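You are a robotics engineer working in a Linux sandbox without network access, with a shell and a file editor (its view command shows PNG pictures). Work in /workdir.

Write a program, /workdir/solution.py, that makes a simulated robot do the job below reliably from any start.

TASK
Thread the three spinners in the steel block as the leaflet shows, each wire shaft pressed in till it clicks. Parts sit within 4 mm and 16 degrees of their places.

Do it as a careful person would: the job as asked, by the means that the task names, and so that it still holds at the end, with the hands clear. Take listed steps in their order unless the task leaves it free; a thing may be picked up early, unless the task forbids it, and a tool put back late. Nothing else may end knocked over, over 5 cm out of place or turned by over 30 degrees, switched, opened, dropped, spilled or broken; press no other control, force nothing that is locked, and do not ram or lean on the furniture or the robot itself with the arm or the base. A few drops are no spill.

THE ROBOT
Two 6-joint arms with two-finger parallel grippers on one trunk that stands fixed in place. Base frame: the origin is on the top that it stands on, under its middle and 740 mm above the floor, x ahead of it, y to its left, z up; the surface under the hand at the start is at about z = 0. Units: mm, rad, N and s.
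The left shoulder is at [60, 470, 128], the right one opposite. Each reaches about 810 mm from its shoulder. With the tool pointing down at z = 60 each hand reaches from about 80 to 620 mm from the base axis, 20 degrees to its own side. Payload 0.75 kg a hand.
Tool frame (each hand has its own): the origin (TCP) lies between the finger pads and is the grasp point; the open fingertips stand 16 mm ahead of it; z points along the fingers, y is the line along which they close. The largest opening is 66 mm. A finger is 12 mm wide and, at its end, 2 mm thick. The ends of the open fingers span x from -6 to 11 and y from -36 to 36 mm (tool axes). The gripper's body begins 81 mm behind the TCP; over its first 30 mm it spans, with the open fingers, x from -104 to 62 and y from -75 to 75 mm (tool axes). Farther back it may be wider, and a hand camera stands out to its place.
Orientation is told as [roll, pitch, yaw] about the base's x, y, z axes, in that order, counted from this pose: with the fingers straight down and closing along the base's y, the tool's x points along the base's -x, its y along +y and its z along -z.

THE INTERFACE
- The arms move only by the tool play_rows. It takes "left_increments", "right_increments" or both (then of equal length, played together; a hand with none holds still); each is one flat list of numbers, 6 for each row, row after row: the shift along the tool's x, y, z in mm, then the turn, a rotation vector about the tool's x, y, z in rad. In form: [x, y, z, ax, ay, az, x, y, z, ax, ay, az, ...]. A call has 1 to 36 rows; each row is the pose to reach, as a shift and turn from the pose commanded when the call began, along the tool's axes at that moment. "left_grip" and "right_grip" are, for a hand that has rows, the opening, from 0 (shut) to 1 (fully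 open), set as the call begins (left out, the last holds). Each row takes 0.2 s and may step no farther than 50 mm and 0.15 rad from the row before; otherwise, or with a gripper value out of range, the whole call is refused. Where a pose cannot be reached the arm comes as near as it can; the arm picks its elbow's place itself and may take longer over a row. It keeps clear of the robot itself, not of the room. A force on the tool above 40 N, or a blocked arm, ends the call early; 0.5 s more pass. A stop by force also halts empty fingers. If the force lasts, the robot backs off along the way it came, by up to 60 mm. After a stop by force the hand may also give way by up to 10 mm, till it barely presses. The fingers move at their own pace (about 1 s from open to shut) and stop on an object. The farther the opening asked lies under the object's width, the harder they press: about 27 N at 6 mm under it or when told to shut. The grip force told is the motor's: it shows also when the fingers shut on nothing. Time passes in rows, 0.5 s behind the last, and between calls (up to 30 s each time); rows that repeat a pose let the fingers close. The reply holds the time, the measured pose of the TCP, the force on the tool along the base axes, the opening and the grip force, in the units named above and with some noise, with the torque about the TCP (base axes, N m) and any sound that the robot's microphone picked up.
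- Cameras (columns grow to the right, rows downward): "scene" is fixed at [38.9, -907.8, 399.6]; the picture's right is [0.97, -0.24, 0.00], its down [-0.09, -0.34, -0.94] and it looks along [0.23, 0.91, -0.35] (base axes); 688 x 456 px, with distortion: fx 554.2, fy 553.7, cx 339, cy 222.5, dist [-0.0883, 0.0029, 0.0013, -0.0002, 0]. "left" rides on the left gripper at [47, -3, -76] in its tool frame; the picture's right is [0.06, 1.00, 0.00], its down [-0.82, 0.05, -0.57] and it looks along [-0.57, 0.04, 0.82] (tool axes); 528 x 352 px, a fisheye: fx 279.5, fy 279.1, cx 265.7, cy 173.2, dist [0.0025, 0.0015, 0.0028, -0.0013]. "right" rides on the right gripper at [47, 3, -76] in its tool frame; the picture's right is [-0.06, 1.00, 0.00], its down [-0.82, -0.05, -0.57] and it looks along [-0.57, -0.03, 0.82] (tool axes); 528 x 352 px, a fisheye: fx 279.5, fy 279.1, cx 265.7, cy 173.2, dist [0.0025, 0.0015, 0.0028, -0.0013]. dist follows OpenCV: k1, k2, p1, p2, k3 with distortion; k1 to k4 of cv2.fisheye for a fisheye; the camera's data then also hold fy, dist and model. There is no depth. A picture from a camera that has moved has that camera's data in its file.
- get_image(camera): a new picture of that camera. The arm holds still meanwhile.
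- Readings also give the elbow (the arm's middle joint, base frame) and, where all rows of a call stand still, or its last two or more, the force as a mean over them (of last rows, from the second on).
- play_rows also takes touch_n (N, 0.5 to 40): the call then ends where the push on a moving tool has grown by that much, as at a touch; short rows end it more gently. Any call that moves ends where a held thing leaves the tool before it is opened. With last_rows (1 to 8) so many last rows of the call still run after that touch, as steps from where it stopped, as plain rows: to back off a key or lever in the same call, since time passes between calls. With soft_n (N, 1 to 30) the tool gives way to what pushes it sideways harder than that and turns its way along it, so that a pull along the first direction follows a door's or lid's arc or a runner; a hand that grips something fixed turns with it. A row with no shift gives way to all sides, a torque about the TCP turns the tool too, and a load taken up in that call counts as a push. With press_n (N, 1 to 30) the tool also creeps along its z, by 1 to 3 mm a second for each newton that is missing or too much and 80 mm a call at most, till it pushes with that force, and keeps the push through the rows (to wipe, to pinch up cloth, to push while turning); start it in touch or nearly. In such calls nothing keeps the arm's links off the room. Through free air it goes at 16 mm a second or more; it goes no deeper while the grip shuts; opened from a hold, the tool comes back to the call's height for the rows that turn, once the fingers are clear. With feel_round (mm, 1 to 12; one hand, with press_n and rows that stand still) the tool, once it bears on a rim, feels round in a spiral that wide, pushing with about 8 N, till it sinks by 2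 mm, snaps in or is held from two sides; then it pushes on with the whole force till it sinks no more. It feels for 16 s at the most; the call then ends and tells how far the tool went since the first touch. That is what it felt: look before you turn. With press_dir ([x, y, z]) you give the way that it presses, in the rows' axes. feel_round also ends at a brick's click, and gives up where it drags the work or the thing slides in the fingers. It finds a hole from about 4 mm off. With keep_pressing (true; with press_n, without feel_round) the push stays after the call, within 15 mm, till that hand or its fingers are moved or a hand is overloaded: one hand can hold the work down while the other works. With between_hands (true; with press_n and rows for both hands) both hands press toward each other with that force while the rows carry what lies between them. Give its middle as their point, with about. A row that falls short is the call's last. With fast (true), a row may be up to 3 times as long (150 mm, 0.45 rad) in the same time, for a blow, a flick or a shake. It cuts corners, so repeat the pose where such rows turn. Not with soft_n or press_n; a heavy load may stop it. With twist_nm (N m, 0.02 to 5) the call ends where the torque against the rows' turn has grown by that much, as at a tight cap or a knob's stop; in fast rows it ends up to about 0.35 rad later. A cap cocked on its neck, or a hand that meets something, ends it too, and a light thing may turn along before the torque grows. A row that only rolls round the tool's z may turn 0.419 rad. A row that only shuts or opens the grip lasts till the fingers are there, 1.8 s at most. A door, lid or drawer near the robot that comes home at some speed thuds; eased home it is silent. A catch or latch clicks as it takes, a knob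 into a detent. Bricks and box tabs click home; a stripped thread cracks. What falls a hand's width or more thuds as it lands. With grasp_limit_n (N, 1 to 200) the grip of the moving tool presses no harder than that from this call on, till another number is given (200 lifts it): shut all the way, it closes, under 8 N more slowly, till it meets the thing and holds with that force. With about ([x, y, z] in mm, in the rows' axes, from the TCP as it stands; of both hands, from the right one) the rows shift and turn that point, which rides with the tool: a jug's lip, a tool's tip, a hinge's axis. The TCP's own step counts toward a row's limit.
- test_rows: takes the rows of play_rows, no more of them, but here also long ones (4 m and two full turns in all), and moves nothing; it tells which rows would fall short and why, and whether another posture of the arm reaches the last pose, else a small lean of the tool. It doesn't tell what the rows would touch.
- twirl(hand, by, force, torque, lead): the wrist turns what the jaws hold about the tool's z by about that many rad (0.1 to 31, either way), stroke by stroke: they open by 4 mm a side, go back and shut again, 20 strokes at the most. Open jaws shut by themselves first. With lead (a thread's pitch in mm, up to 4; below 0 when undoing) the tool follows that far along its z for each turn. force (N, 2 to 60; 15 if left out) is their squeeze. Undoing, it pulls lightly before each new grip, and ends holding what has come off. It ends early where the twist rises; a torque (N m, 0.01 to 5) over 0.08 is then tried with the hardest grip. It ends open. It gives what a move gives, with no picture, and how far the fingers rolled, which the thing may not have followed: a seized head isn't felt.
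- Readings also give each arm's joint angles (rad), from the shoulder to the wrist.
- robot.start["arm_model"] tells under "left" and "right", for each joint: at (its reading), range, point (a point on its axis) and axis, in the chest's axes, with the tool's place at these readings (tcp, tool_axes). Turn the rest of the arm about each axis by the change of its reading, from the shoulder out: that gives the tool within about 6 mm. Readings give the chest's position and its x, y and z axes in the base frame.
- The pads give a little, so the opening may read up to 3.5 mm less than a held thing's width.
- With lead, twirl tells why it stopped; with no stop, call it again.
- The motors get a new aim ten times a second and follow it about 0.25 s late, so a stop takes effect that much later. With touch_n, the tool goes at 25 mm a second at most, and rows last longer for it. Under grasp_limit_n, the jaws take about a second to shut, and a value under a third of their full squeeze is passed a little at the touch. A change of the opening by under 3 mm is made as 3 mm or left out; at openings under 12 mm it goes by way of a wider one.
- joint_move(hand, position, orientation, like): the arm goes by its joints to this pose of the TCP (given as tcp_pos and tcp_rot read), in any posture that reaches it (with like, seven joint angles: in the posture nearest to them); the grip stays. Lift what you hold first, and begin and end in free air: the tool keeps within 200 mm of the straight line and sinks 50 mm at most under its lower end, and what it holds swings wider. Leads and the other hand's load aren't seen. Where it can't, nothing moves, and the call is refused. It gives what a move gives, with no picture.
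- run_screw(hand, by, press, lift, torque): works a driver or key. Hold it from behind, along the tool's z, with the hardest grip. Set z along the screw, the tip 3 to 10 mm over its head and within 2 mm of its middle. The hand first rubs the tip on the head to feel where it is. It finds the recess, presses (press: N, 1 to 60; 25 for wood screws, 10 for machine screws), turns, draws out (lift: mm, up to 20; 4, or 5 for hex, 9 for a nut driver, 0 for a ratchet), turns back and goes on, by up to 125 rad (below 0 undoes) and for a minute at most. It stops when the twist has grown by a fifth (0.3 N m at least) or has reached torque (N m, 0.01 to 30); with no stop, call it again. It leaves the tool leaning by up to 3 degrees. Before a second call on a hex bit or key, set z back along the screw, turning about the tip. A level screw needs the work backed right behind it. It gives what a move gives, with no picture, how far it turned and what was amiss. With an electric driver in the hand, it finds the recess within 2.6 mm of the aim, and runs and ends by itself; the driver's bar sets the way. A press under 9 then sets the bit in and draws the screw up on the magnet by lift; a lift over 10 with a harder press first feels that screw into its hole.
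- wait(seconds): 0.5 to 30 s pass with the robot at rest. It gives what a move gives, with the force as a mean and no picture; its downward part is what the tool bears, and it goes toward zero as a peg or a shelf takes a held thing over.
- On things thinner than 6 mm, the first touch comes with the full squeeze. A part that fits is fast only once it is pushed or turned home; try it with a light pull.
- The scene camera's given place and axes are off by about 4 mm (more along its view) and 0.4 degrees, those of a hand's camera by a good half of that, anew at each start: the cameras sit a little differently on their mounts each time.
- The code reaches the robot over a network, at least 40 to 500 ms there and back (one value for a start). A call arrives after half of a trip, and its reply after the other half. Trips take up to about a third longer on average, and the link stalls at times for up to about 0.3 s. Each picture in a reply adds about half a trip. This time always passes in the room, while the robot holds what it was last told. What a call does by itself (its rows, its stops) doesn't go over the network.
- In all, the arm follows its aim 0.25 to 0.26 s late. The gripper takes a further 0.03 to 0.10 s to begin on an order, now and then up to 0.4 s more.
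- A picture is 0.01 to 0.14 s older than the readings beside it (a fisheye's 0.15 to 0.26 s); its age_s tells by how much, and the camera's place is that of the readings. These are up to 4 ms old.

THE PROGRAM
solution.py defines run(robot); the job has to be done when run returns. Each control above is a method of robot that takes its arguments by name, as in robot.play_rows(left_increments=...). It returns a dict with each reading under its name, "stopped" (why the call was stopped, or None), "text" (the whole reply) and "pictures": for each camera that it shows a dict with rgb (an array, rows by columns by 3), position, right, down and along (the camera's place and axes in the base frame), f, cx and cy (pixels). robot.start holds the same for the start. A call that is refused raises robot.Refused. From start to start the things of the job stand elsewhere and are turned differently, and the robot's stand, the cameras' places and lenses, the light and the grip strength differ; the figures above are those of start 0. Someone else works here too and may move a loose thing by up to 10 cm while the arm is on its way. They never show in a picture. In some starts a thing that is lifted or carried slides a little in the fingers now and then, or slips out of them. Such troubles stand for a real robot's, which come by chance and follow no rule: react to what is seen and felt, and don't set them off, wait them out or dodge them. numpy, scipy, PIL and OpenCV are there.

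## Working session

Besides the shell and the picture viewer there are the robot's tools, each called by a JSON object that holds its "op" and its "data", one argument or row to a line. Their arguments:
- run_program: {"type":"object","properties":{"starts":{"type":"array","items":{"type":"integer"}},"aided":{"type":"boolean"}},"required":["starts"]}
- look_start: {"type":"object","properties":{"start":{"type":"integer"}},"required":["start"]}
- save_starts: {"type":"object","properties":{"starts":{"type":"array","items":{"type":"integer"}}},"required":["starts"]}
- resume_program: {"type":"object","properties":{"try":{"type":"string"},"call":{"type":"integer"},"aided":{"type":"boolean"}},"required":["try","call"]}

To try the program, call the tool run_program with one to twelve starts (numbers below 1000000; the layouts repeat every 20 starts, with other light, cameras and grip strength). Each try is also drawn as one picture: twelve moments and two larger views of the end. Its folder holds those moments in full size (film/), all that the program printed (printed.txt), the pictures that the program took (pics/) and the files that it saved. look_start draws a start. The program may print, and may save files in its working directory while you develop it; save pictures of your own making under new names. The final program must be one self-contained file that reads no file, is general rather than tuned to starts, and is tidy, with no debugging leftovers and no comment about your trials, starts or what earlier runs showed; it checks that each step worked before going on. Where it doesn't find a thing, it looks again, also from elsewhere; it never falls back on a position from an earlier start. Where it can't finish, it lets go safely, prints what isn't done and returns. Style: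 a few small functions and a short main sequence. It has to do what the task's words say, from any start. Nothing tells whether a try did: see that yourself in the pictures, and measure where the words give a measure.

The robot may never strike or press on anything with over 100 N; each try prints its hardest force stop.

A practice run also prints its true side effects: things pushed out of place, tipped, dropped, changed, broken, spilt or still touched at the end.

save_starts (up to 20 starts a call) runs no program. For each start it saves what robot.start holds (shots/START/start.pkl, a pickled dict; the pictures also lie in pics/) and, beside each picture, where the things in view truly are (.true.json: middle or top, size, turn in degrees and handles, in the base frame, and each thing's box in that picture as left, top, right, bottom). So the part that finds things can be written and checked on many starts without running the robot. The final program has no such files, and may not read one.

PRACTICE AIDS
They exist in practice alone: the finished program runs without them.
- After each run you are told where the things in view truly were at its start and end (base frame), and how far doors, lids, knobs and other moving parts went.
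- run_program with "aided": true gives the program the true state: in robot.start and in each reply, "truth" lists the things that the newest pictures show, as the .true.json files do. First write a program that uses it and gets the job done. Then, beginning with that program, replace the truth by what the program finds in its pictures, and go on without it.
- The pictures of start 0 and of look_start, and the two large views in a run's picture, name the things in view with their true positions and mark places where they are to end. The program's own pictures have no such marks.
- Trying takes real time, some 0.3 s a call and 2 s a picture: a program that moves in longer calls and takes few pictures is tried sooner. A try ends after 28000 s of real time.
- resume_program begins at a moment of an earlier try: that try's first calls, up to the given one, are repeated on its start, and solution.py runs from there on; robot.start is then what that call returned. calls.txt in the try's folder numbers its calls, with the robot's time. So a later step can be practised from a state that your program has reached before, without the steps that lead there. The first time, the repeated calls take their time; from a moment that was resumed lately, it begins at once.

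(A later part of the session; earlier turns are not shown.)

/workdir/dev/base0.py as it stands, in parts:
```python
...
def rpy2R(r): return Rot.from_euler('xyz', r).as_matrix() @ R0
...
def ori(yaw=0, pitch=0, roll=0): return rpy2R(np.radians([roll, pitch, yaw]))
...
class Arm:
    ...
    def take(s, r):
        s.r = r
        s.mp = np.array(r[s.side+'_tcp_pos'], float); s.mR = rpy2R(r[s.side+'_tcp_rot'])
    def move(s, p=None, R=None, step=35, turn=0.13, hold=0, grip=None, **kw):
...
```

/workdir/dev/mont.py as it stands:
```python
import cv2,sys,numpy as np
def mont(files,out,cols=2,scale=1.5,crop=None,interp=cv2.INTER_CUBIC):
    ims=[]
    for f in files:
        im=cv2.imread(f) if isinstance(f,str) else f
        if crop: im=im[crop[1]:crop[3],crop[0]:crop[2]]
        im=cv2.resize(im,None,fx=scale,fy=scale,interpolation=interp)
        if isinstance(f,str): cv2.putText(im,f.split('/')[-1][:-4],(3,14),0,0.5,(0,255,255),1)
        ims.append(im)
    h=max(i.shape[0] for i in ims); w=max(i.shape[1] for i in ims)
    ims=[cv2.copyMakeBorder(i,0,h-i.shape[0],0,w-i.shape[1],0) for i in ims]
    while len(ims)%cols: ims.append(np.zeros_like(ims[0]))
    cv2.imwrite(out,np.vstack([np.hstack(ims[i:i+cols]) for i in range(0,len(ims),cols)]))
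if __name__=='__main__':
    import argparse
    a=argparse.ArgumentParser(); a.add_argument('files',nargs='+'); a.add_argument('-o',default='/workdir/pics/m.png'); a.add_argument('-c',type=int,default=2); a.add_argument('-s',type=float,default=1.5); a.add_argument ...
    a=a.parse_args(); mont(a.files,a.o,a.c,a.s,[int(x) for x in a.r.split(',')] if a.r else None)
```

```bash
cd /workdir; cat > dev/t1.py <<'E'
import pickle,json,numpy as np,sys
sys.path.insert(0,'dev')
from base0 import *
np.set_printoptions(precision=3,suppress=True,linewidth=200)
for s in list(range(20))+[20,21,22,23,40,41,1000,1001]:
    d=pickle.load(open(f'shots/{s}/start.pkl','rb'))
    o=[s]
    for h in ('left','right'):
        c=d['pictures'][h]; R=rpy2R(d[h+'_tcp_rot']); p=np.array(d[h+'_tcp_pos'])
        o+= [np.round(R.T@(c['position']-p),1), np.round(R.T@c['along'],2)]
    c=d['pictures']['left']; sc=d['pictures']['scene']
    print(*o,c['rgb'].shape[:2],c['f'],c['model'],'|',sc['position'],sc['rgb'].shape[:2],sc['f'],d['arm_model']['left']['point'][1], d['chest position'])
for s in (0,20,40,1000,1,21,41,1001):
    T=json.load(open(f'shots/{s}/pics/000_scene.true.json'))['things']
    print(s,[(t['centre'],t['tilt']) for t in T if 'bead' not in t['name']][:7])
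E
python3 dev/t1.py; python3 dev/mont.py $(for s in 2 3 4 5 6 7 8 9 10 17 19 20; do echo shots/$s/pics/000_left.png; done) -c 3 -s 1 -o pics/m1.png
```

```text
0 [ 47.1  -2.4 -76.5] [-0.57  0.04  0.82] [ 47.1   3.2 -75.2] [-0.57 -0.04  0.82] (352, 528) 279.5 fisheye | [  38.9 -907.8  399.6] (456, 688) 554.2 [60.0, 470.0, 0.0] [-0.1, -0.0, 128.1]
1 [ 47.5  -2.3 -76.3] [-0.57  0.03  0.82] [ 46.7   3.3 -75.3] [-0.57 -0.04  0.82] (352, 528) 279.5 fisheye | [  17.4 -866.4  398.4] (456, 688) 576.8 [60.0, 470.0, 0.0] [-0.1, -0.0, 128.1]
2 [ 47.4  -2.4 -75.6] [-0.57  0.03  0.82] [ 47.3   3.  -75.3] [-0.57 -0.03  0.82] (352, 528) 279.5 fisheye | [-378.1 -640.6  347.9] (456, 688) 576.8 [60.0, 470.0, 0.0] [0.1, -0.0, 127.9]
3 [ 47.4  -2.5 -76. ] [-0.57  0.03  0.82] [ 47.    3.1 -75.5] [-0.57 -0.04  0.82] (352, 528) 279.5 fisheye | [ 182.4 -811.9  333.3] (456, 688) 546.4 [60.0, 470.0, 0.0] [-0.1, -0.0, 128.1]
4 [ 46.9  -3.3 -76. ] [-0.57  0.03  0.82] [ 47.3   2.6 -75.4] [-0.57 -0.03  0.82] (352, 528) 279.5 fisheye | [ -68.4   69.6 1047.9] (456, 688) 564.1 [60.0, 470.0, 0.0] [-0.1, -0.1, 128.1]
5 [ 47.4  -2.3 -76.2] [-0.57  0.03  0.82] [ 47.1   3.3 -75.3] [-0.57 -0.04  0.82] (352, 528) 279.5 fisheye | [-333.  -572.5  530. ] (456, 688) 576.8 [60.0, 470.0, 0.0] [0.1, 0.2, 127.9]
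6 [ 46.9  -3.4 -76. ] [-0.57  0.03  0.82] [ 47.2   2.6 -75.3] [-0.57 -0.03  0.82] (352, 528) 279.5 fisheye | [-257.1 -631.4  529.3] (456, 688) 563.7 [60.0, 470.0, 0.0] [0.0, -0.2, 128.0]
7 [ 47.4  -3.2 -75.9] [-0.57  0.03  0.82] [ 47.1   2.6 -75.3] [-0.57 -0.04  0.82] (352, 528) 279.5 fisheye | [-340.3 -793.2  864.5] (456, 688) 576.8 [60.0, 470.0, 0.0] [0.1, 0.0, 127.9]
8 [ 47.3  -2.8 -75.7] [-0.57  0.03  0.82] [ 47.1   2.9 -75.5] [-0.57 -0.03  0.82] (352, 528) 279.5 fisheye | [ -670.4 -1040.1  1103.7] (456, 688) 576.8 [60.0, 470.0, 0.0] [-0.0, 0.1, 128.0]
9 [ 46.7  -2.1 -75.9] [-0.57  0.03  0.82] [ 46.5   3.  -75.2] [-0.57 -0.04  0.82] (352, 528) 279.5 fisheye | [-347.5 -612.9  521.8] (456, 688) 576.8 [60.0, 470.0, 0.0] [-0.1, 0.1, 128.1]
10 [ 47.7  -2.7 -76.1] [-0.57  0.03  0.82] [ 47.5   3.3 -75. ] [-0.57 -0.04  0.82] (352, 528) 279.5 fisheye | [-336.8 -584.4  406.4] (456, 688) 576.8 [60.0, 470.0, 0.0] [0.1, -0.0, 128.0]
11 [ 46.9  -3.5 -75.9] [-0.58  0.04  0.82] [ 47.1   2.7 -75. ] [-0.58 -0.03  0.82] (352, 528) 279.5 fisheye | [-91.2   3.5 652.2] (456, 688) 398.6 [60.0, 470.0, 0.0] [-0.1, -0.1, 128.0]
12 [ 46.3  -3.  -75.9] [-0.57  0.03  0.82] [ 46.7   2.6 -75.3] [-0.57 -0.03  0.82] (352, 528) 279.5 fisheye | [-252.9 -632.6  616.4] (456, 688) 576.8 [60.0, 470.0, 0.0] [0.1, -0.1, 128.1]
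13 [ 47.5  -2.5 -76.1] [-0.57  0.04  0.82] [ 47.2   2.9 -75.7] [-0.57 -0.03  0.82] (352, 528) 279.5 fisheye | [ 118.  -747.4  332. ] (456, 688) 576.3 [60.0, 470.0, 0.0] [0.1, -0.1, 128.1]
14 [ 46.7  -3.2 -76. ] [-0.57  0.03  0.82] [ 46.9   2.6 -75.3] [-0.57 -0.04  0.82] (352, 528) 279.5 fisheye | [-193.6 -568.3  696.3] (456, 688) 576.8 [60.0, 470.0, 0.0] [0.0, -0.1, 128.0]
15 [ 47.5  -2.3 -75.9] [-0.57  0.03  0.82] [ 46.8   3.  -75.4] [-0.57 -0.03  0.82] (352, 528) 279.5 fisheye | [-300.3 -585.7  534.7] (456, 688) 576.8 [60.0, 470.0, 0.0] [-0.0, 0.0, 128.1]
16 [ 47.4  -2.3 -75.7] [-0.57  0.03  0.82] [ 47.2   3.1 -74.9] [-0.57 -0.04  0.82] (352, 528) 279.5 fisheye | [-330.1 -610.3  501.4] (456, 688) 576.8 [60.0, 470.0, 0.0] [0.1, -0.0, 128.2]
17 [ 47.5  -2.9 -75.8] [-0.57  0.03  0.82] [ 47.5   2.6 -75.3] [-0.57 -0.03  0.82] (352, 528) 279.5 fisheye | [  96.9 -784.6  483.7] (456, 688) 528.8 [60.0, 470.0, 0.0] [0.1, -0.0, 128.0]
18 [ 47.5  -3.2 -76.2] [-0.57  0.03  0.82] [ 47.1   2.6 -75.1] [-0.58 -0.04  0.82] (352, 528) 279.5 fisheye | [-88.2  -1.  655.4] (456, 688) 398.9 [60.0, 470.0, 0.0] [-0.0, -0.1, 128.1]
19 [ 46.6  -2.7 -76.1] [-0.57  0.03  0.82] [ 46.7   2.9 -75.3] [-0.57 -0.04  0.82] (352, 528) 279.5 fisheye | [  90.4 -896.   406.5] (456, 688) 546.1 [60.0, 470.0, 0.0] [0.2, 0.1, 128.2]
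20 [ 47.8  -2.7 -75.9] [-0.57  0.04  0.82] [ 47.    3.2 -75.5] [-0.57 -0.03  0.82] (352, 528) 279.5 fisheye | [  96.2 -922.8  385.9] (456, 688) 526.5 [60.0, 470.0, 0.0] [0.1, 0.2, 128.0]
21 [ 46.4  -2.8 -75.8] [-0.57  0.04  0.82] [ 46.7   2.8 -75.4] [-0.57 -0.03  0.82] (352, 528) 279.5 fisheye | [  46.7 -887.3  336.2] (456, 688) 576.8 [60.0, 470.0, 0.0] [-0.1, 0.1, 127.9]
22 [ 47.2  -3.2 -76.4] [-0.57  0.03  0.82] [ 47.6   2.6 -75.1] [-0.57 -0.03  0.82] (352, 528) 279.5 fisheye | [-346.6 -499.3  664. ] (456, 688) 528.7 [60.0, 470.0, 0.0] [0.1, -0.0, 128.0]
23 [ 47.6  -2.6 -76.1] [-0.57  0.04  0.82] [ 47.1   3.2 -75.3] [-0.57 -0.03  0.82] (352, 528) 279.5 fisheye | [  97.5 -805.4  306.5] (456, 688) 560.2 [60.0, 470.0, 0.0] [-0.0, -0.2, 127.9]
40 [ 47.4  -2.4 -75.8] [-0.57  0.03  0.82] [ 47.2   3.4 -75.4] [-0.57 -0.04  0.82] (352, 528) 279.5 fisheye | [ 93.4 451.7 925.8] (456, 688) 465.4 [60.0, 470.0, 0.0] [0.0, 0.1, 128.0]
41 [ 47.3  -2.8 -76.1] [-0.57  0.04  0.82] [ 47.2   2.8 -75.3] [-0.57 -0.03  0.82] (352, 528) 279.5 fisheye | [ 106.7 -895.1  359.5] (456, 688) 556.6 [60.0, 470.0, 0.0] [0.2, -0.0, 128.1]
1000 [ 47.1  -3.2 -76.1] [-0.57  0.03  0.82] [ 46.8   2.4 -75.2] [-0.57 -0.03  0.82] (352, 528) 279.5 fisheye | [  39.5 -867.3  522.7] (456, 688) 576.8 [60.0, 470.0, 0.0] [0.0, -0.1, 128.0]
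1001 [ 46.3  -2.1 -76.1] [-0.58  0.03  0.82] [ 46.8   3.1 -75.1] [-0.58 -0.03  0.82] (352, 528) 279.5 fisheye | [-426.2 -915.1 1393.5] (456, 688) 576.8 [60.0, 470.0, 0.0] [-0.2, -0.1, 128.0]
0 [([308.0, 65.0, 11.0], 0), ([263.0, 113.0, 23.0], 71), ([359.0, 159.0, 25.0], 0), ([451.0, -315.0, 8.0], 120), ([321.0, 261.0, 36.0], 0), ([415.0, 126.0, 7.0], 90), ([382.0, -240.0, 17.0], 45)]
20 [([308.0, 65.0, 11.0], 0), ([263.0, 113.0, 23.0], 71), ([359.0, 159.0, 25.0], 0), ([451.0, -315.0, 8.0], 120), ([321.0, 261.0, 36.0], 0), ([415.0, 126.0, 7.0], 90), ([382.0, -240.0, 17.0], 45)]
40 [([308.0, 65.0, 11.0], 0), ([263.0, 113.0, 23.0], 71), ([359.0, 159.0, 25.0], 0), ([451.0, -315.0, 8.0], 120), ([321.0, 261.0, 36.0], 0), ([415.0, 126.0, 7.0], 90), ([382.0, -240.0, 17.0], 45)]
1000 [([308.0, 65.0, 11.0], 0), ([263.0, 113.0, 23.0], 71), ([359.0, 159.0, 25.0], 0), ([451.0, -315.0, 8.0], 120), ([321.0, 261.0, 36.0], 0), ([415.0, 126.0, 7.0], 90), ([382.0, -240.0, 17.0], 45)]
1 [([345.0, -17.0, 11.0], 0), ([294.0, 195.0, 38.0], 8), ([270.0, 340.0, 25.0], 0), ([366.0, -393.0, 9.0], 60), ([373.0, 185.0, 36.0], 0), ([264.0, 243.0, 25.0], 0), ([460.0, -356.0, 7.0], 61)]
21 [([345.0, -17.0, 11.0], 0), ([294.0, 195.0, 38.0], 8), ([270.0, 340.0, 25.0], 0), ([366.0, -393.0, 9.0], 60), ([373.0, 185.0, 36.0], 0), ([264.0, 243.0, 25.0], 0), ([460.0, -356.0, 7.0], 61)]
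41 [([345.0, -17.0, 11.0], 0), ([294.0, 195.0, 38.0], 8), ([270.0, 340.0, 25.0], 0), ([366.0, -393.0, 9.0], 60), ([373.0, 185.0, 36.0], 0), ([264.0, 243.0, 25.0], 0), ([460.0, -356.0, 7.0], 61)]
1001 [([345.0, -17.0, 11.0], 0), ([294.0, 195.0, 38.0], 8), ([270.0, 340.0, 25.0], 0), ([366.0, -393.0, 9.0], 60), ([373.0, 185.0, 36.0], 0), ([264.0, 243.0, 25.0], 0), ([460.0, -356.0, 7.0], 61)]
```

View /workdir/pics/m1.png

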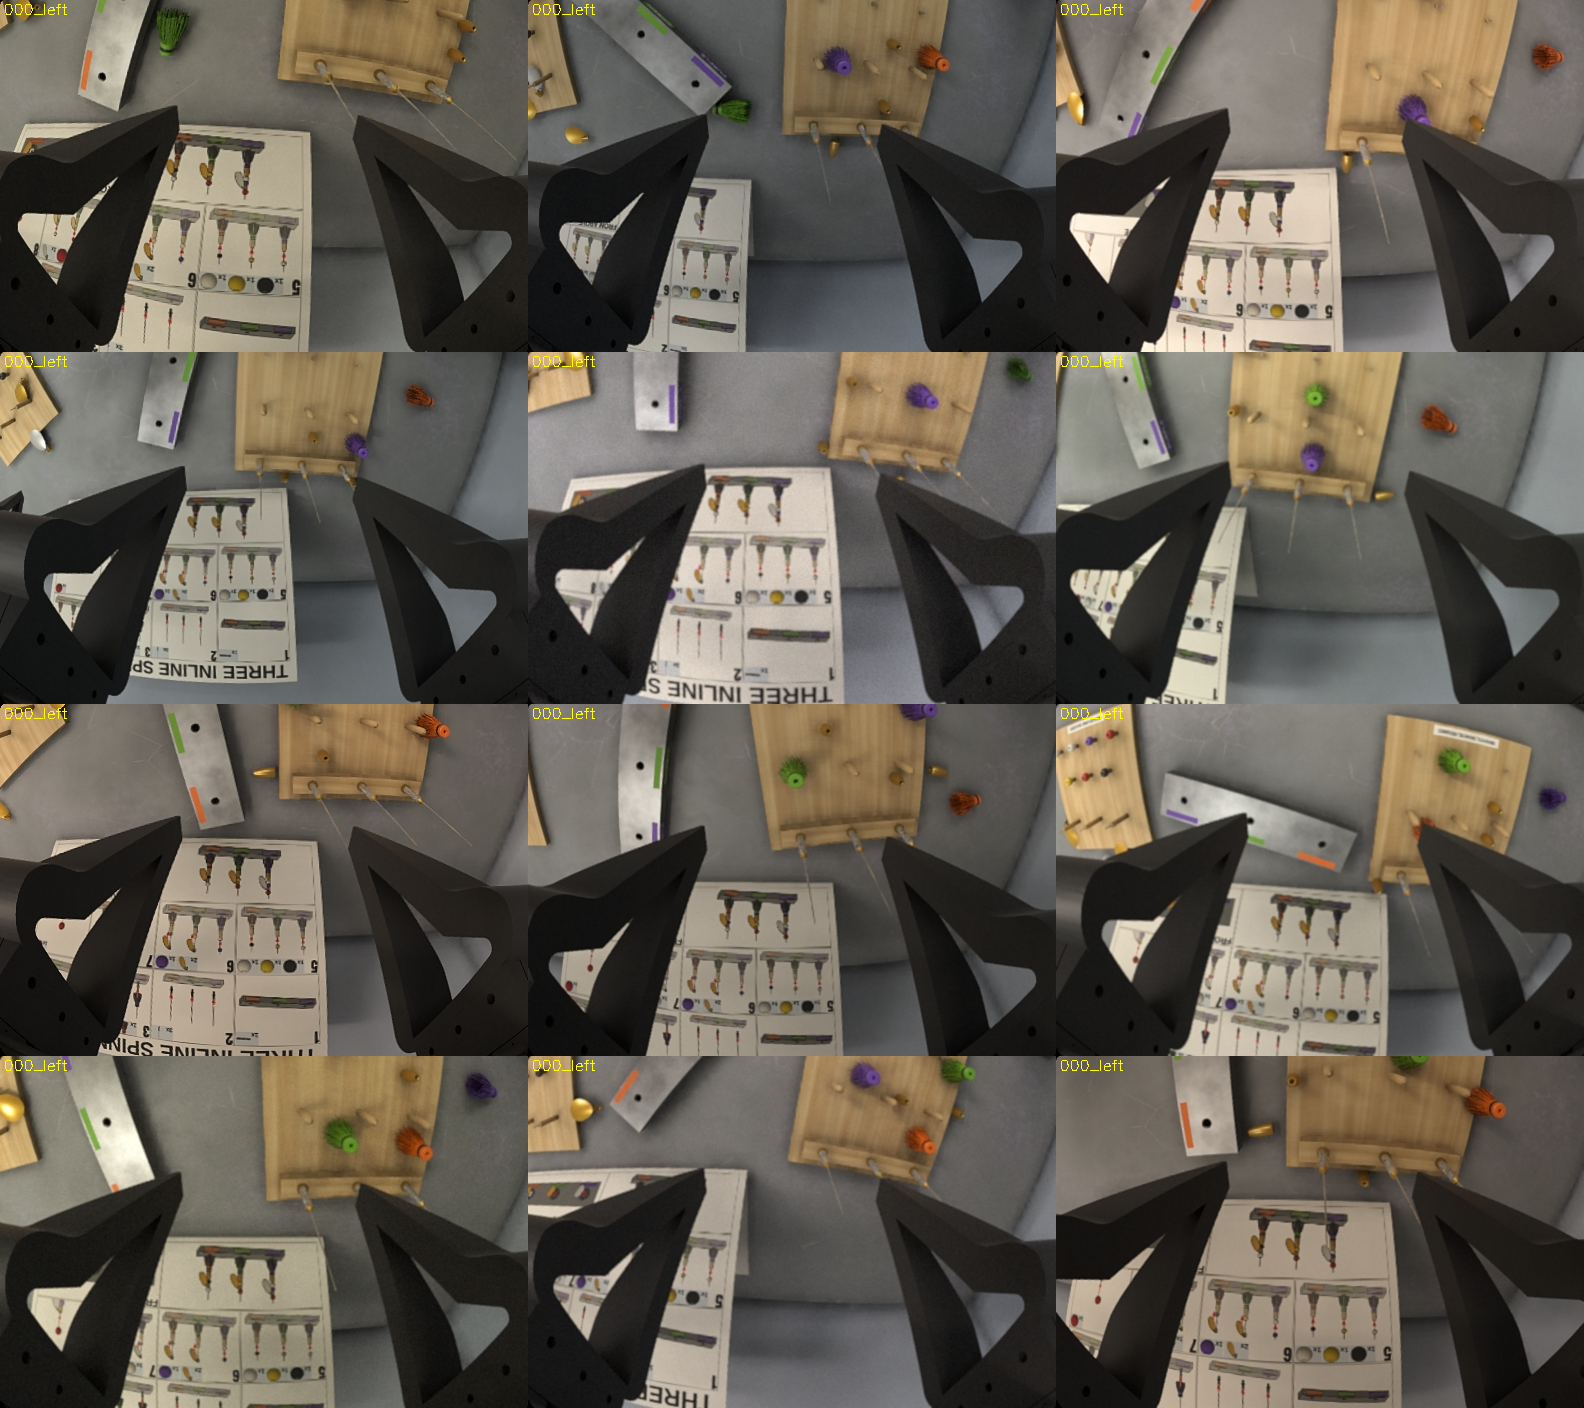

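```bash
cd /workdir
cat > dev/kin.py <<'E'
import numpy as np
from scipy.spatial.transform import Rotation as Rot
def rv(v): return Rot.from_rotvec(v).as_matrix()
class Kin:
    def __init__(s, m, chest=(0,0,128.)):
        k=[0,1,3,4,5,6]
        s.at=np.array(m['at'])[k]; s.pt=np.array(m['point'])[k]+chest; ax=np.array(m['axis'])[k]; s.ax=ax/np.linalg.norm(ax,axis=1)[:,None]
        s.rng=np.array(m['range'])[k]; s.p=np.array(m['tcp'])+chest
        u,_,v=np.linalg.svd(np.array(m['tool_axes']).T); s.R=u@v
    def fk(s,q,jac=False):
        R=np.eye(3); t=np.zeros(3); A=[];P=[]
        for a,c,d in zip(s.ax,s.pt,q-s.at):
            A.append(R@a); P.append(R@c+t)
            r=rv(a*d); t=t+R@(c-r@c); R=R@r
        p=R@s.p+t
        if jac:
            A=np.array(A);P=np.array(P)
            return p,R@s.R,np.vstack([np.cross(A,p-P).T,A.T])
        return p,R@s.R
    def ik(s,p,R,q):
        q=np.array(q,float)
        for i in range(30):
            p1,R1,J=s.fk(q,True)
            e=np.r_[p-p1,Rot.from_matrix(R@R1.T).as_rotvec()]
            W=np.array([1,1,1,200,200,200.])
            d=np.linalg.solve((J*W[:,None]).T@(J*W[:,None])+1e-2*np.eye(6),(J*W[:,None]).T@(e*W))
            q+=d/max(1,np.abs(d).max()/0.3)
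            if np.abs(d).max()<1e-7: break
        return q
E
cat dev/base0.py > solution.py; cat >> solution.py <<'E'
def run(robot):
    A = Arm(robot,'left'); D=[]
    def log(tag):
        r=A.r; D.append(dict(tag=tag,p=A.p.copy(),R=A.R.copy(),mp=A.mp.copy(),mR=A.mR.copy(),q=np.array(r['left_joint angles']),f=r['left_force'],m=r['left_moment'],t=r['t']))
    r=robot.joint_move(hand='left',position=[300,100,240],orientation=[0,0,0]); print(r['text'])
    A.take(r); A.p=np.array([300,100,240.]); A.R=ori(); log('jm')
    for Rr,p0 in ((ori(),[300,100,240]),(ori(-60,-40),[300,0,240])):
        A.move(p0,Rr); log('go')
        for k in range(3):
            A.take(robot.wait(seconds=1)); log('wait')
        for ax in range(3):
            for sg,n in ((1,10),(-1,14),(1,4)):
                for i in range(n):
                    A.move(A.p+sg*np.eye(3)[ax]*1.5); log(f'ax{ax}')
        A.take(robot.wait(seconds=3)); log('wait')
    pickle.dump((robot.start['arm_model'],D),open('D.pkl','wb'))
    print(robot.test_rows(left_increments=[0,0,100,0,0,0,0,0,300,0,0,0]))
E
```

```text
(no output)
```

{"op": "run_program", "data": {
  "starts": [1,2]
}}

```text
start 1: the program ran to its end; ended at 167 s after 180 calls; force stops 0; side effects: none; picture: runs/005_start1/film.png
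truly, at the start (base frame, mm): steel threading block middle [345.0, -17.0, 11.0], turned -66.0 degrees; spinner skirt middle [294.0, 195.0, 38.0], turned 72.0 degrees; brass bullet weight middle [270.0, 340.0, 25.0], turned 135.0 degrees; spinner bead middle [266.0, -394.0, 26.0], turned -68.0 degrees; spinner bead middle [232.0, -309.0, 26.0], turned -68.0 degrees; spinner blade middle [366.0, -393.0, 9.0], turned 51.0 degrees; spinner bead middle [289.0, -311.0, 26.0], turned -68.0 degrees; spinner skirt middle [373.0, 185.0, 36.0], turned -92.0 degrees; brass bullet weight middle [264.0, 243.0, 25.0], turned -78.0 degrees; spinner bead middle [306.0, -353.0, 26.0], turned -68.0 degrees; spinner blade middle [460.0, -356.0, 7.0], turned 113.0 degrees; spinner bead middle [214.0, -266.0, 26.0], turned -68.0 degrees; spinner skirt middle [396.0, 338.0, 36.0], turned -42.0 degrees; brass bullet weight middle [324.0, 276.0, 25.0], turned -171.0 degrees; spinner bead middle [271.0, -268.0, 26.0], turned -68.0 degrees; spinner blade middle [385.0, -197.0, 9.0], turned 111.0 degrees
truly, at the end (base frame, mm): steel threading block middle [345.0, -17.0, 11.0], turned -66.0 degrees; spinner skirt middle [294.0, 195.0, 38.0], turned 72.0 degrees; brass bullet weight middle [270.0, 340.0, 25.0], turned 135.0 degrees; spinner bead middle [266.0, -394.0, 26.0], turned -68.0 degrees; spinner bead middle [232.0, -309.0, 26.0], turned -68.0 degrees; spinner blade middle [366.0, -393.0, 9.0], turned 51.0 degrees; spinner bead middle [289.0, -311.0, 26.0], turned -68.0 degrees; spinner skirt middle [373.0, 185.0, 36.0], turned -92.0 degrees; brass bullet weight middle [264.0, 243.0, 25.0], turned -78.0 degrees; spinner bead middle [306.0, -353.0, 26.0], turned -68.0 degrees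; spinner blade middle [460.0, -356.0, 7.0], turned 113.0 degrees; spinner bead middle [214.0, -266.0, 26.0], turned -68.0 degrees; spinner skirt middle [396.0, 338.0, 36.0], turned -42.0 degrees; brass bullet weight middle [324.0, 276.0, 25.0], turned -171.0 degrees; spinner bead middle [271.0, -268.0, 26.0], turned -68.0 degrees; spinner blade middle [385.0, -197.0, 9.0], turned 111.0 degrees
t: 0.9
left_tcp_pos: [301.2, 102.3, 234.5]
left_tcp_rot: [0.01, 0.005, 0.004]
left_force: [-9.3, 15.5, -8.3]
left_moment: [-0.19, -0.28, -0.04]
left_opening: 66.0
left_gripper_force: 0.1
left_joint angles: [0.99, 0.297, 0.0, 1.152, 0.0, 1.705, 0.993]
left_elbow: [139.0, 349.2, 397.9]
right_tcp_pos: [367.0, -200.7, 218.7]
right_tcp_rot: [-0.009, 0.009, 0.003]
right_force: [-1.8, -2.8, -2.2]
right_moment: [0.14, -0.18, 0.01]
right_opening: 66.0
right_gripper_force: 0.0
right_joint angles: [0.719, 0.176, 0.0, 1.375, 0.0, 1.602, 0.716]
right_elbow: [144.1, -397.1, 413.0]
chest position: [-0.1, -0.0, 128.1]
chest axes: [[1.0, 0.0, 0.0], [0.0, 1.0, 0.0], [0.0, 0.0, 1.0]]
{'stopped': None, 'text': 'every row is in reach', 'every row is in reach': '', 'pictures': {}}

start 2: the program ran to its end; ended at 150 s after 180 calls; force stops 0; side effects: none; picture: runs/005_start2/film.png
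truly, at the start (base frame, mm): steel threading block middle [313.0, 48.0, 11.0], turned -23.0 degrees; spinner skirt middle [293.0, 269.0, 36.0], turned 6.0 degrees; brass bullet weight middle [252.0, 342.0, 25.0], turned -144.0 degrees; spinner bead middle [168.0, -346.0, 26.0], turned -80.0 degrees; spinner bead middle [151.0, -255.0, 26.0], turned -80.0 degrees; spinner blade middle [334.0, -238.0, 9.0], turned 99.0 degrees; spinner bead middle [206.0, -268.0, 26.0], turned -80.0 degrees; spinner skirt middle [359.0, 93.0, 12.0], turned 71.0 degrees; brass bullet weight middle [307.0, 401.0, 25.0], turned 108.0 degrees; spinner bead middle [215.0, -314.0, 26.0], turned -80.0 degrees; spinner blade middle [341.0, -295.0, 9.0], turned 152.0 degrees; spinner bead middle [143.0, -210.0, 26.0], turned -80.0 degrees; spinner skirt middle [226.0, 242.0, 36.0], turned 12.0 degrees; brass bullet weight middle [343.0, 398.0, 25.0], turned 19.0 degrees; spinner bead middle [198.0, -223.0, 26.0], turned -80.0 degrees; spinner blade middle [302.0, -108.0, 5.0], turned 171.0 degrees
truly, at the end (base frame, mm): steel threading block middle [313.0, 48.0, 11.0], turned -23.0 degrees; spinner skirt middle [293.0, 269.0, 36.0], turned 6.0 degrees; brass bullet weight middle [252.0, 342.0, 25.0], turned -144.0 degrees; spinner bead middle [168.0, -346.0, 26.0], turned -80.0 degrees; spinner bead middle [151.0, -255.0, 26.0], turned -80.0 degrees; spinner blade middle [334.0, -238.0, 9.0], turned 99.0 degrees; spinner bead middle [206.0, -268.0, 26.0], turned -80.0 degrees; spinner skirt middle [359.0, 93.0, 12.0], turned 71.0 degrees; brass bullet weight middle [307.0, 401.0, 25.0], turned 108.0 degrees; spinner bead middle [215.0, -314.0, 26.0], turned -80.0 degrees; spinner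 blade middle [341.0, -295.0, 9.0], turned 152.0 degrees; spinner bead middle [143.0, -210.0, 26.0], turned -80.0 degrees; spinner skirt middle [226.0, 242.0, 36.0], turned 12.0 degrees; brass bullet weight middle [343.0, 398.0, 25.0], turned 19.0 degrees; spinner bead middle [198.0, -223.0, 26.0], turned -80.0 degrees; spinner blade middle [302.0, -108.0, 5.0], turned 171.0 degrees
t: 1.1
left_tcp_pos: [300.6, 102.4, 234.6]
left_tcp_rot: [0.013, 0.005, 0.0]
left_force: [-8.5, 14.6, -9.1]
left_moment: [-0.25, -0.2, -0.05]
left_opening: 65.9
left_gripper_force: 0.1
left_joint angles: [0.991, 0.293, 0.0, 1.155, -0.002, 1.705, 0.991]
left_elbow: [138.8, 350.0, 398.0]
right_tcp_pos: [275.0, -92.4, 267.8]
right_tcp_rot: [-0.016, 0.007, 0.002]
right_force: [-7.4, -14.8, -10.5]
right_moment: [0.38, -0.05, 0.05]
right_opening: 65.9
right_gripper_force: 0.1
right_joint angles: [1.054, 0.304, 0.0, 1.028, 0.0, 1.827, 1.051]
right_elbow: [132.0, -342.9, 397.0]
chest position: [0.1, -0.0, 127.9]
chest axes: [[1.0, 0.0, 0.0], [0.0, 1.0, 0.0], [0.0, 0.0, 1.0]]
{'stopped': None, 'text': 'every row is in reach', 'every row is in reach': '', 'pictures': {}}
```

```bash
cd /workdir; cat > dev/t2.py <<'E'
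import pickle,numpy as np,sys
sys.path.insert(0,'dev')
from base0 import *; from kin import *
np.set_printoptions(precision=1,suppress=True,linewidth=200,sign=' ',floatmode='fixed')
m,D=pickle.load(open(sys.argv[1]+'/D.pkl','rb'))
K=Kin(m['left'])
for i,d in enumerate(D):
    q=d['q'][[0,1,3,4,5,6]]
    p,R=K.fk(q); qc=K.ik(d['p'],d['R'],q); qm=K.ik(d['mp'],d['mR'],q)
    if i<35 or 89<i<150 and i%2 or i>170: print(d['tag'],d['p'],d['mp'],'fk',p-d['mp'],'dq',(qc-qm)*1000,np.array(d['f']))
E
python3 dev/t2.py runs/005_start1
```

```text
jm [ 300.0  100.0  240.0] [ 301.2  102.3  234.5] fk [ 0.3 -0.2 -0.3] dq [  4.6  -0.9 -17.2   1.3   7.0   0.8] [-9.3 15.5 -8.3]
go [ 300.0  100.0  240.0] [ 301.0  101.8  234.8] fk [ 0.3 -0.3  0.1] dq [  3.6  -2.3 -14.2   1.3   5.3  -0.2] [-8.8 14.2 -8.2]
wait [ 300.0  100.0  240.0] [ 301.1  101.3  235.1] fk [ 0.3  0.1  0.1] dq [  3.1  -4.3 -10.1   1.3   3.3   1.3] [-7.2 12.4 -6.8]
wait [ 300.0  100.0  240.0] [ 301.1  101.1  235.2] fk [ 0.1  0.6  0.0] dq [ 3.1 -4.3 -9.7  0.7  3.8  1.2] [-7.0 10.8 -5.9]
wait [ 300.0  100.0  240.0] [ 301.1  100.9  235.2] fk [ 0.3  0.6  0.6] dq [ 2.9 -5.0 -8.7  0.7  3.5  1.0] [-6.7 10.9 -5.0]
ax0 [ 301.5  100.0  240.0] [ 301.1  100.8  235.2] fk [ 0.4  0.5 -0.3] dq [ -0.1  -2.1 -13.1   0.7   4.9  -2.0] [-6.4  9.3 -5.2]
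ax0 [ 303.0  100.0  240.0] [ 301.2  100.8  234.6] fk [ 0.6  0.0  0.1] dq [ -2.2  -0.2 -17.9  -0.4   5.9  -4.2] [-10.3  14.6  -9.0]
ax0 [ 304.5  100.0  240.0] [ 302.2  100.6  234.0] fk [ 0.3 -0.0  0.2] dq [ -3.4   0.6 -21.1  -0.4   8.3  -6.4] [-11.1  13.6  -9.2]
ax0 [ 306.0  100.0  240.0] [ 304.0  100.6  234.5] fk [ 0.5  0.1 -0.3] dq [ -2.8  -0.3 -18.1  -0.4   6.2  -5.9] [-10.4  14.8  -8.7]
ax0 [ 307.5  100.0  240.0] [ 305.7  101.0  234.4] fk [ 0.2 -0.1  0.4] dq [ -2.0   0.7 -20.0  -0.3   7.1  -5.0] [-10.3  14.2  -7.8]
ax0 [ 309.0  100.0  240.0] [ 307.0  101.1  233.8] fk [ 0.1 -0.3  0.6] dq [ -2.2   1.9 -23.7  -0.3   9.7  -5.2] [-10.4  14.7  -7.7]
ax0 [ 310.5  100.0  240.0] [ 309.0  101.3  234.6] fk [ 0.1 -0.2 -0.5] dq [ -1.0   1.0 -19.8  -0.2   6.6  -4.0] [-9.8 14.2 -7.3]
ax0 [ 312.0  100.0  240.0] [ 309.4  101.3  234.3] fk [ 0.0  0.0 -0.2] dq [ -3.1   3.8 -24.9  -0.2   9.0  -6.1] [-9.4 12.8 -7.7]
ax0 [ 313.5  100.0  240.0] [ 311.8  100.5  234.6] fk [-0.0 -0.1  0.0] dq [ -2.4  -1.1 -16.6  -0.2   5.5  -5.4] [-11.1  14.3  -9.2]
ax0 [ 315.0  100.0  240.0] [ 313.1   99.8  233.7] fk [ 0.1  0.1  0.0] dq [ -3.7  -2.4 -17.6  -0.2   7.8  -6.7] [-11.4  14.2  -8.6]
ax0 [ 313.5  100.0  240.0] [ 313.2   99.8  233.8] fk [ 0.1 -0.0  0.2] dq [ -0.7  -6.3 -11.5  -0.2   5.5  -3.7] [-4.2  5.5 -2.9]
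ax0 [ 312.0  100.0  240.0] [ 313.1   99.8  233.8] fk [ 0.2 -0.0  0.2] dq [ 1.9 -9.5 -6.5 -0.2  3.8 -1.1] [-2.8  4.7 -1.5]
ax0 [ 310.5  100.0  240.0] [ 312.1   99.6  233.3] fk [-0.6 -0.4 -0.2] dq [  2.8 -13.3  -2.5  -0.7   0.8  -0.3] [ 4.9 -5.7  5.8]
ax0 [ 309.0  100.0  240.0] [ 311.4  100.3  229.9] fk [-0.4 -0.3 -0.0] dq [  4.5 -17.1  -8.4   0.7   3.0   0.7] [ 6.6 -8.6  6.8]
ax0 [ 307.5  100.0  240.0] [ 310.0   99.8  229.0] fk [ 0.2 -0.3  0.0] dq [  4.9 -19.4  -7.9  -1.1   3.7   0.9] [ 7.0 -9.9  7.3]
ax0 [ 306.0  100.0  240.0] [ 308.3   99.4  227.4] fk [-0.5 -0.3 -0.5] dq [  3.8 -23.1  -7.8  -0.6   2.9  -0.1] [  7.7 -10.9   7.2]
ax0 [ 304.5  100.0  240.0] [ 306.5   98.5  226.5] fk [-0.0  0.1 -0.1] dq [  1.8 -27.5  -4.3   0.1   0.7  -0.9] [  9.5 -12.2   7.0]
ax0 [ 303.0  100.0  240.0] [ 305.2   98.5  224.7] fk [ 0.1  0.3 -0.4] dq [  2.0 -30.7  -5.6   0.5   0.9  -1.6] [ 10.0 -13.8   7.9]
ax0 [ 301.5  100.0  240.0] [ 303.7   98.4  223.9] fk [-0.2 -0.0  0.4] dq [  2.5 -32.3  -6.1  -0.7   1.0  -1.3] [ 11.3 -14.2   6.2]
ax0 [ 300.0  100.0  240.0] [ 302.1   97.4  224.0] fk [-0.3 -0.6  0.3] dq [  1.2 -35.4  -1.1  -0.9  -0.9  -2.6] [ 10.1 -13.9   6.1]
ax0 [ 298.5  100.0  240.0] [ 300.9   97.0  223.3] fk [-0.2 -0.1 -0.1] dq [  1.6 -39.3   2.3  -1.6  -3.2  -2.2] [ 11.4 -15.4   7.1]
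ax0 [ 297.0  100.0  240.0] [ 300.2   97.3  222.2] fk [-0.3  0.1 -0.5] dq [  2.9 -42.7   3.5  -0.2  -4.9   0.3] [ 12.0 -18.2   6.7]
ax0 [ 295.5  100.0  240.0] [ 298.8   96.9  221.7] fk [ 0.2  0.1  0.3] dq [  2.7 -44.0   3.7  -0.4  -3.8   0.1] [ 12.1 -17.8   6.3]
ax0 [ 294.0  100.0  240.0] [ 298.3   97.4  222.6] fk [-0.4 -0.2 -0.2] dq [  5.2 -44.8   7.8  -0.4  -7.1   2.6] [ 12.0 -16.9   6.4]
ax0 [ 295.5  100.0  240.0] [ 298.0   97.9  222.6] fk [-0.5 -0.1 -0.4] dq [  2.4 -39.3  -0.4  -0.4  -4.4  -0.2] [ 10.9 -16.6   7.3]
ax0 [ 297.0  100.0  240.0] [ 297.9   98.1  222.5] fk [-0.4 -0.3 -0.3] dq [ -0.4 -35.2  -6.9  -0.4  -2.0  -3.0] [ 0.3 -3.6 -2.6]
ax0 [ 298.5  100.0  240.0] [ 299.0   98.4  223.2] fk [ 0.1  0.2  0.4] dq [ -0.8 -31.8  -9.5  -0.5  -0.6  -3.4] [-2.5  2.1 -7.2]
ax0 [ 300.0  100.0  240.0] [ 300.0   98.9  224.0] fk [-0.4 -0.4  0.2] dq [ -1.4 -27.1 -13.6   0.1   1.7  -5.1] [-3.8  3.2 -7.8]
ax1 [ 300.0  101.5  240.0] [ 300.3   98.4  225.1] fk [-0.4 -0.3 -0.0] dq [ -3.4 -32.1  -2.5   0.2  -0.9  -6.0] [-1.3  0.0 -4.9]
ax1 [ 300.0  103.0  240.0] [ 300.7   98.7  225.2] fk [-0.0 -0.1 -0.1] dq [ -4.1 -37.0   5.0   0.3  -3.6  -6.8] [  9.5 -14.7   6.8]
wait [ 300.0    0.0  240.0] [303.2  -2.3 217.3] fk [-0.8 -0.6 -0.3] dq [  3.4 -39.8  -4.4   0.7   2.0   3.3] [  6.7 -15.0   3.8]
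wait [ 300.0    0.0  240.0] [303.0  -2.0 217.6] fk [-0.9 -0.4 -0.4] dq [  3.2 -38.5  -5.2   0.7   1.5   3.2] [  5.8 -13.0   2.2]
ax0 [ 303.0    0.0  240.0] [302.9  -1.8 217.7] fk [-0.4 -0.2  0.5] dq [ -3.2 -33.2 -12.0   5.7   2.6  -4.5] [  4.1 -10.8   1.0]
ax0 [ 306.0    0.0  240.0] [305.3  -1.0 219.3] fk [ 0.0  0.0 -0.3] dq [ -3.1 -27.2 -16.3   4.4   5.1  -4.1] [-2.6  2.8 -7.0]
ax0 [ 309.0    0.0  240.0] [308.2  -0.1 222.1] fk [-0.2 -0.1 -0.2] dq [ -2.5 -22.8 -13.4   3.8  -1.2  -2.7] [-3.5  6.6 -6.9]
ax0 [ 312.0    0.0  240.0] [310.5  -1.0 226.8] fk [ 0.2 -0.0 -0.1] dq [ -5.2 -18.3  -7.4   6.8  -2.8  -6.5] [-6.0  9.2 -6.5]
ax0 [ 315.0    0.0  240.0] [313.2  -0.4 228.7] fk [-0.1  0.0 -0.2] dq [ -5.3 -13.4  -9.3   7.3  -1.7  -6.7] [-6.5 11.1 -6.1]
ax0 [ 312.0    0.0  240.0] [312.6  -0.9 229.0] fk [-0.3  0.1 -0.5] dq [ -0.3 -18.6  -1.3   1.6  -4.4  -0.4] [ 1.4  0.6 -0.2]
ax0 [ 309.0    0.0  240.0] [311.2  -1.6 228.5] fk [-0.2  0.0  0.0] dq [  2.5 -23.3   3.5  -1.0  -4.3   3.5] [ 5.3 -7.1  4.9]
ax0 [ 306.0    0.0  240.0] [307.8  -1.9 226.0] fk [-0.3 -0.0 -0.4] dq [  1.4 -27.4   3.0  -0.3  -5.8   0.3] [ 5.9 -8.3  4.2]
ax0 [ 303.0    0.0  240.0] [305.3  -1.6 222.9] fk [-0.6 -0.4  0.2] dq [  3.2 -31.7   1.3  -2.9  -6.7   4.8] [  6.5 -10.6   4.5]
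ax0 [ 300.0    0.0  240.0] [301.7  -1.8 219.7] fk [-0.0 -0.2 -0.1] dq [  1.6 -35.1  -2.9  -1.0  -4.2   3.3] [  8.0 -12.3   3.0]
ax0 [ 297.0    0.0  240.0] [299.5  -2.8 219.9] fk [-0.6 -0.4  0.8] dq [  2.4 -39.2   3.3  -2.2  -6.2   4.8] [  6.4 -11.9   2.1]
ax0 [ 294.0    0.0  240.0] [296.7  -2.8 217.2] fk [-0.4 -0.1  0.0] dq [  2.6 -43.0   1.3  -1.3  -5.5   2.3] [  8.9 -15.6   3.0]
ax0 [ 297.0    0.0  240.0] [296.6  -2.6 217.4] fk [-0.3 -0.1  0.9] dq [ -4.0 -37.8  -5.0   4.1  -4.8  -3.4] [ 2.2 -7.3 -2.1]
ax0 [ 300.0    0.0  240.0] [298.1  -2.0 219.2] fk [ 0.1 -0.2  0.5] dq [ -7.2 -31.6  -8.5   8.2  -4.8  -9.3] [-2.2  2.9 -7.8]
ax1 [ 300.0    3.0  240.0] [300.9  -1.0 219.7] fk [-0.0  0.1 -0.1] dq [ -3.3 -41.5   6.5   4.8  -9.5  -3.5] [  6.5 -15.4   3.0]
ax1 [ 300.0    6.0  240.0] [ 300.9    3.0  217.6] fk [ 0.2  0.2 -0.2] dq [ -2.2 -40.9  -0.7   4.1  -5.9  -2.4] [  6.5 -16.3   4.2]
ax1 [ 300.0    9.0  240.0] [ 300.4    5.2  217.6] fk [-0.3 -0.5  0.2] dq [ -4.3 -42.5   1.2   6.1  -6.3  -5.4] [  6.7 -17.6   3.3]
ax1 [ 300.0   12.0  240.0] [ 300.5    8.0  217.5] fk [-0.8 -0.1 -1.0] dq [ -3.7 -43.3   1.5   3.9  -5.7  -4.1] [  7.6 -16.2   3.0]
ax1 [ 300.0   15.0  240.0] [ 301.1   11.1  218.6] fk [ 0.2  0.0 -0.6] dq [ -2.4 -43.0   4.0   2.9  -7.4  -2.2] [  7.6 -14.9   2.9]
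ax1 [ 300.0   12.0  240.0] [ 301.1   11.3  218.8] fk [ 0.1 -0.0  0.2] dq [  1.3 -33.4  -7.8  -0.3  -5.0   2.9] [ 2.8 -5.8 -2.8]
ax1 [ 300.0    9.0  240.0] [ 301.9   10.0  222.5] fk [ 0.0 -0.1 -0.1] dq [  5.9 -23.1 -12.9  -6.5   0.2  10.9] [-1.9  5.2 -7.3]
ax1 [ 300.0    6.0  240.0] [ 301.8    7.9  226.7] fk [-0.2  0.2 -0.8] dq [  5.8 -14.9 -12.9  -4.0  -0.1   6.1] [-3.7  9.5 -5.9]
ax1 [ 300.0    3.0  240.0] [ 300.9    5.4  231.3] fk [-0.3  0.1 -0.6] dq [  4.2  -6.0 -13.0  -2.5   0.0   5.6] [-5.2 12.7 -6.3]
ax1 [ 300.0    0.0  240.0] [ 299.4    3.4  232.2] fk [-0.3 -0.3 -0.3] dq [  1.9   0.5 -19.5  -0.2   1.9   2.2] [-5.2 12.7 -5.4]
ax1 [300.0  -3.0 240.0] [ 299.5    0.3  231.5] fk [-0.0 -0.2 -0.1] dq [  1.6  -2.1 -16.7   0.8  -2.5   1.3] [-6.2 13.2 -5.4]
ax1 [300.0  -6.0 240.0] [299.9  -2.9 232.4] fk [ 0.1  0.1 -0.3] dq [  2.2  -1.0 -16.8   0.7   0.6   1.7] [-6.2 14.2 -6.1]
ax1 [300.0  -3.0 240.0] [299.6  -3.3 232.5] fk [-0.4 -0.4  0.5] dq [ -2.2 -10.9  -3.2   4.3  -3.5  -3.9] [-0.9  1.8  1.4]
ax1 [ 300.0    0.0  240.0] [299.8  -1.6 229.7] fk [-0.5 -0.1 -0.6] dq [ -2.5 -19.3   1.7   2.8  -6.8  -0.9] [ 2.4 -8.7  5.3]
ax2 [ 300.0    0.0  237.0] [300.3  -0.6 226.3] fk [ 0.6  0.1  1.0] dq [ -1.0 -17.4  -2.2   3.3  -4.8  -1.7] [ 4.5 -6.7  5.3]
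ax2 [ 300.0    0.0  235.5] [300.2  -0.3 224.7] fk [-0.6  0.0  0.6] dq [ -0.8 -17.5  -1.6   2.9  -7.3  -1.3] [ 3.5 -8.2  6.4]
ax2 [ 300.0    0.0  234.0] [ 299.8    0.1  223.4] fk [-0.3 -0.3  0.7] dq [ -0.9 -16.6  -1.3   1.8 -10.5   0.3] [ 3.8 -8.7  4.6]
ax2 [ 300.0    0.0  235.5] [ 299.7    0.1  223.3] fk [-0.3  0.1  0.0] dq [ -1.1 -17.0  -6.1   2.3  -5.2  -0.5] [-0.3 -0.4 -0.4]
ax2 [ 300.0    0.0  237.0] [ 299.7    0.1  223.4] fk [-0.3  0.1 -0.1] dq [ -1.1 -17.4 -10.3   2.6  -0.7  -0.9] [-0.6  2.3 -3.2]
ax2 [ 300.0    0.0  238.5] [ 299.8    0.2  224.9] fk [-0.4 -0.1  0.1] dq [ -0.7 -18.1  -8.5   1.9  -3.7  -0.1] [-4.4  8.9 -6.4]
ax2 [ 300.0    0.0  240.0] [ 299.5    0.6  225.4] fk [-0.1 -0.2  0.2] dq [ -0.9 -17.6 -11.7   1.9  -3.1  -0.3] [-2.5  7.6 -7.1]
wait [ 300.0    0.0  240.0] [299.4  -0.2 226.7] fk [ 0.2  0.2  0.4] dq [ -2.1 -18.4  -7.0   3.0  -5.0  -1.8] [-1.3  5.8 -4.2]
```

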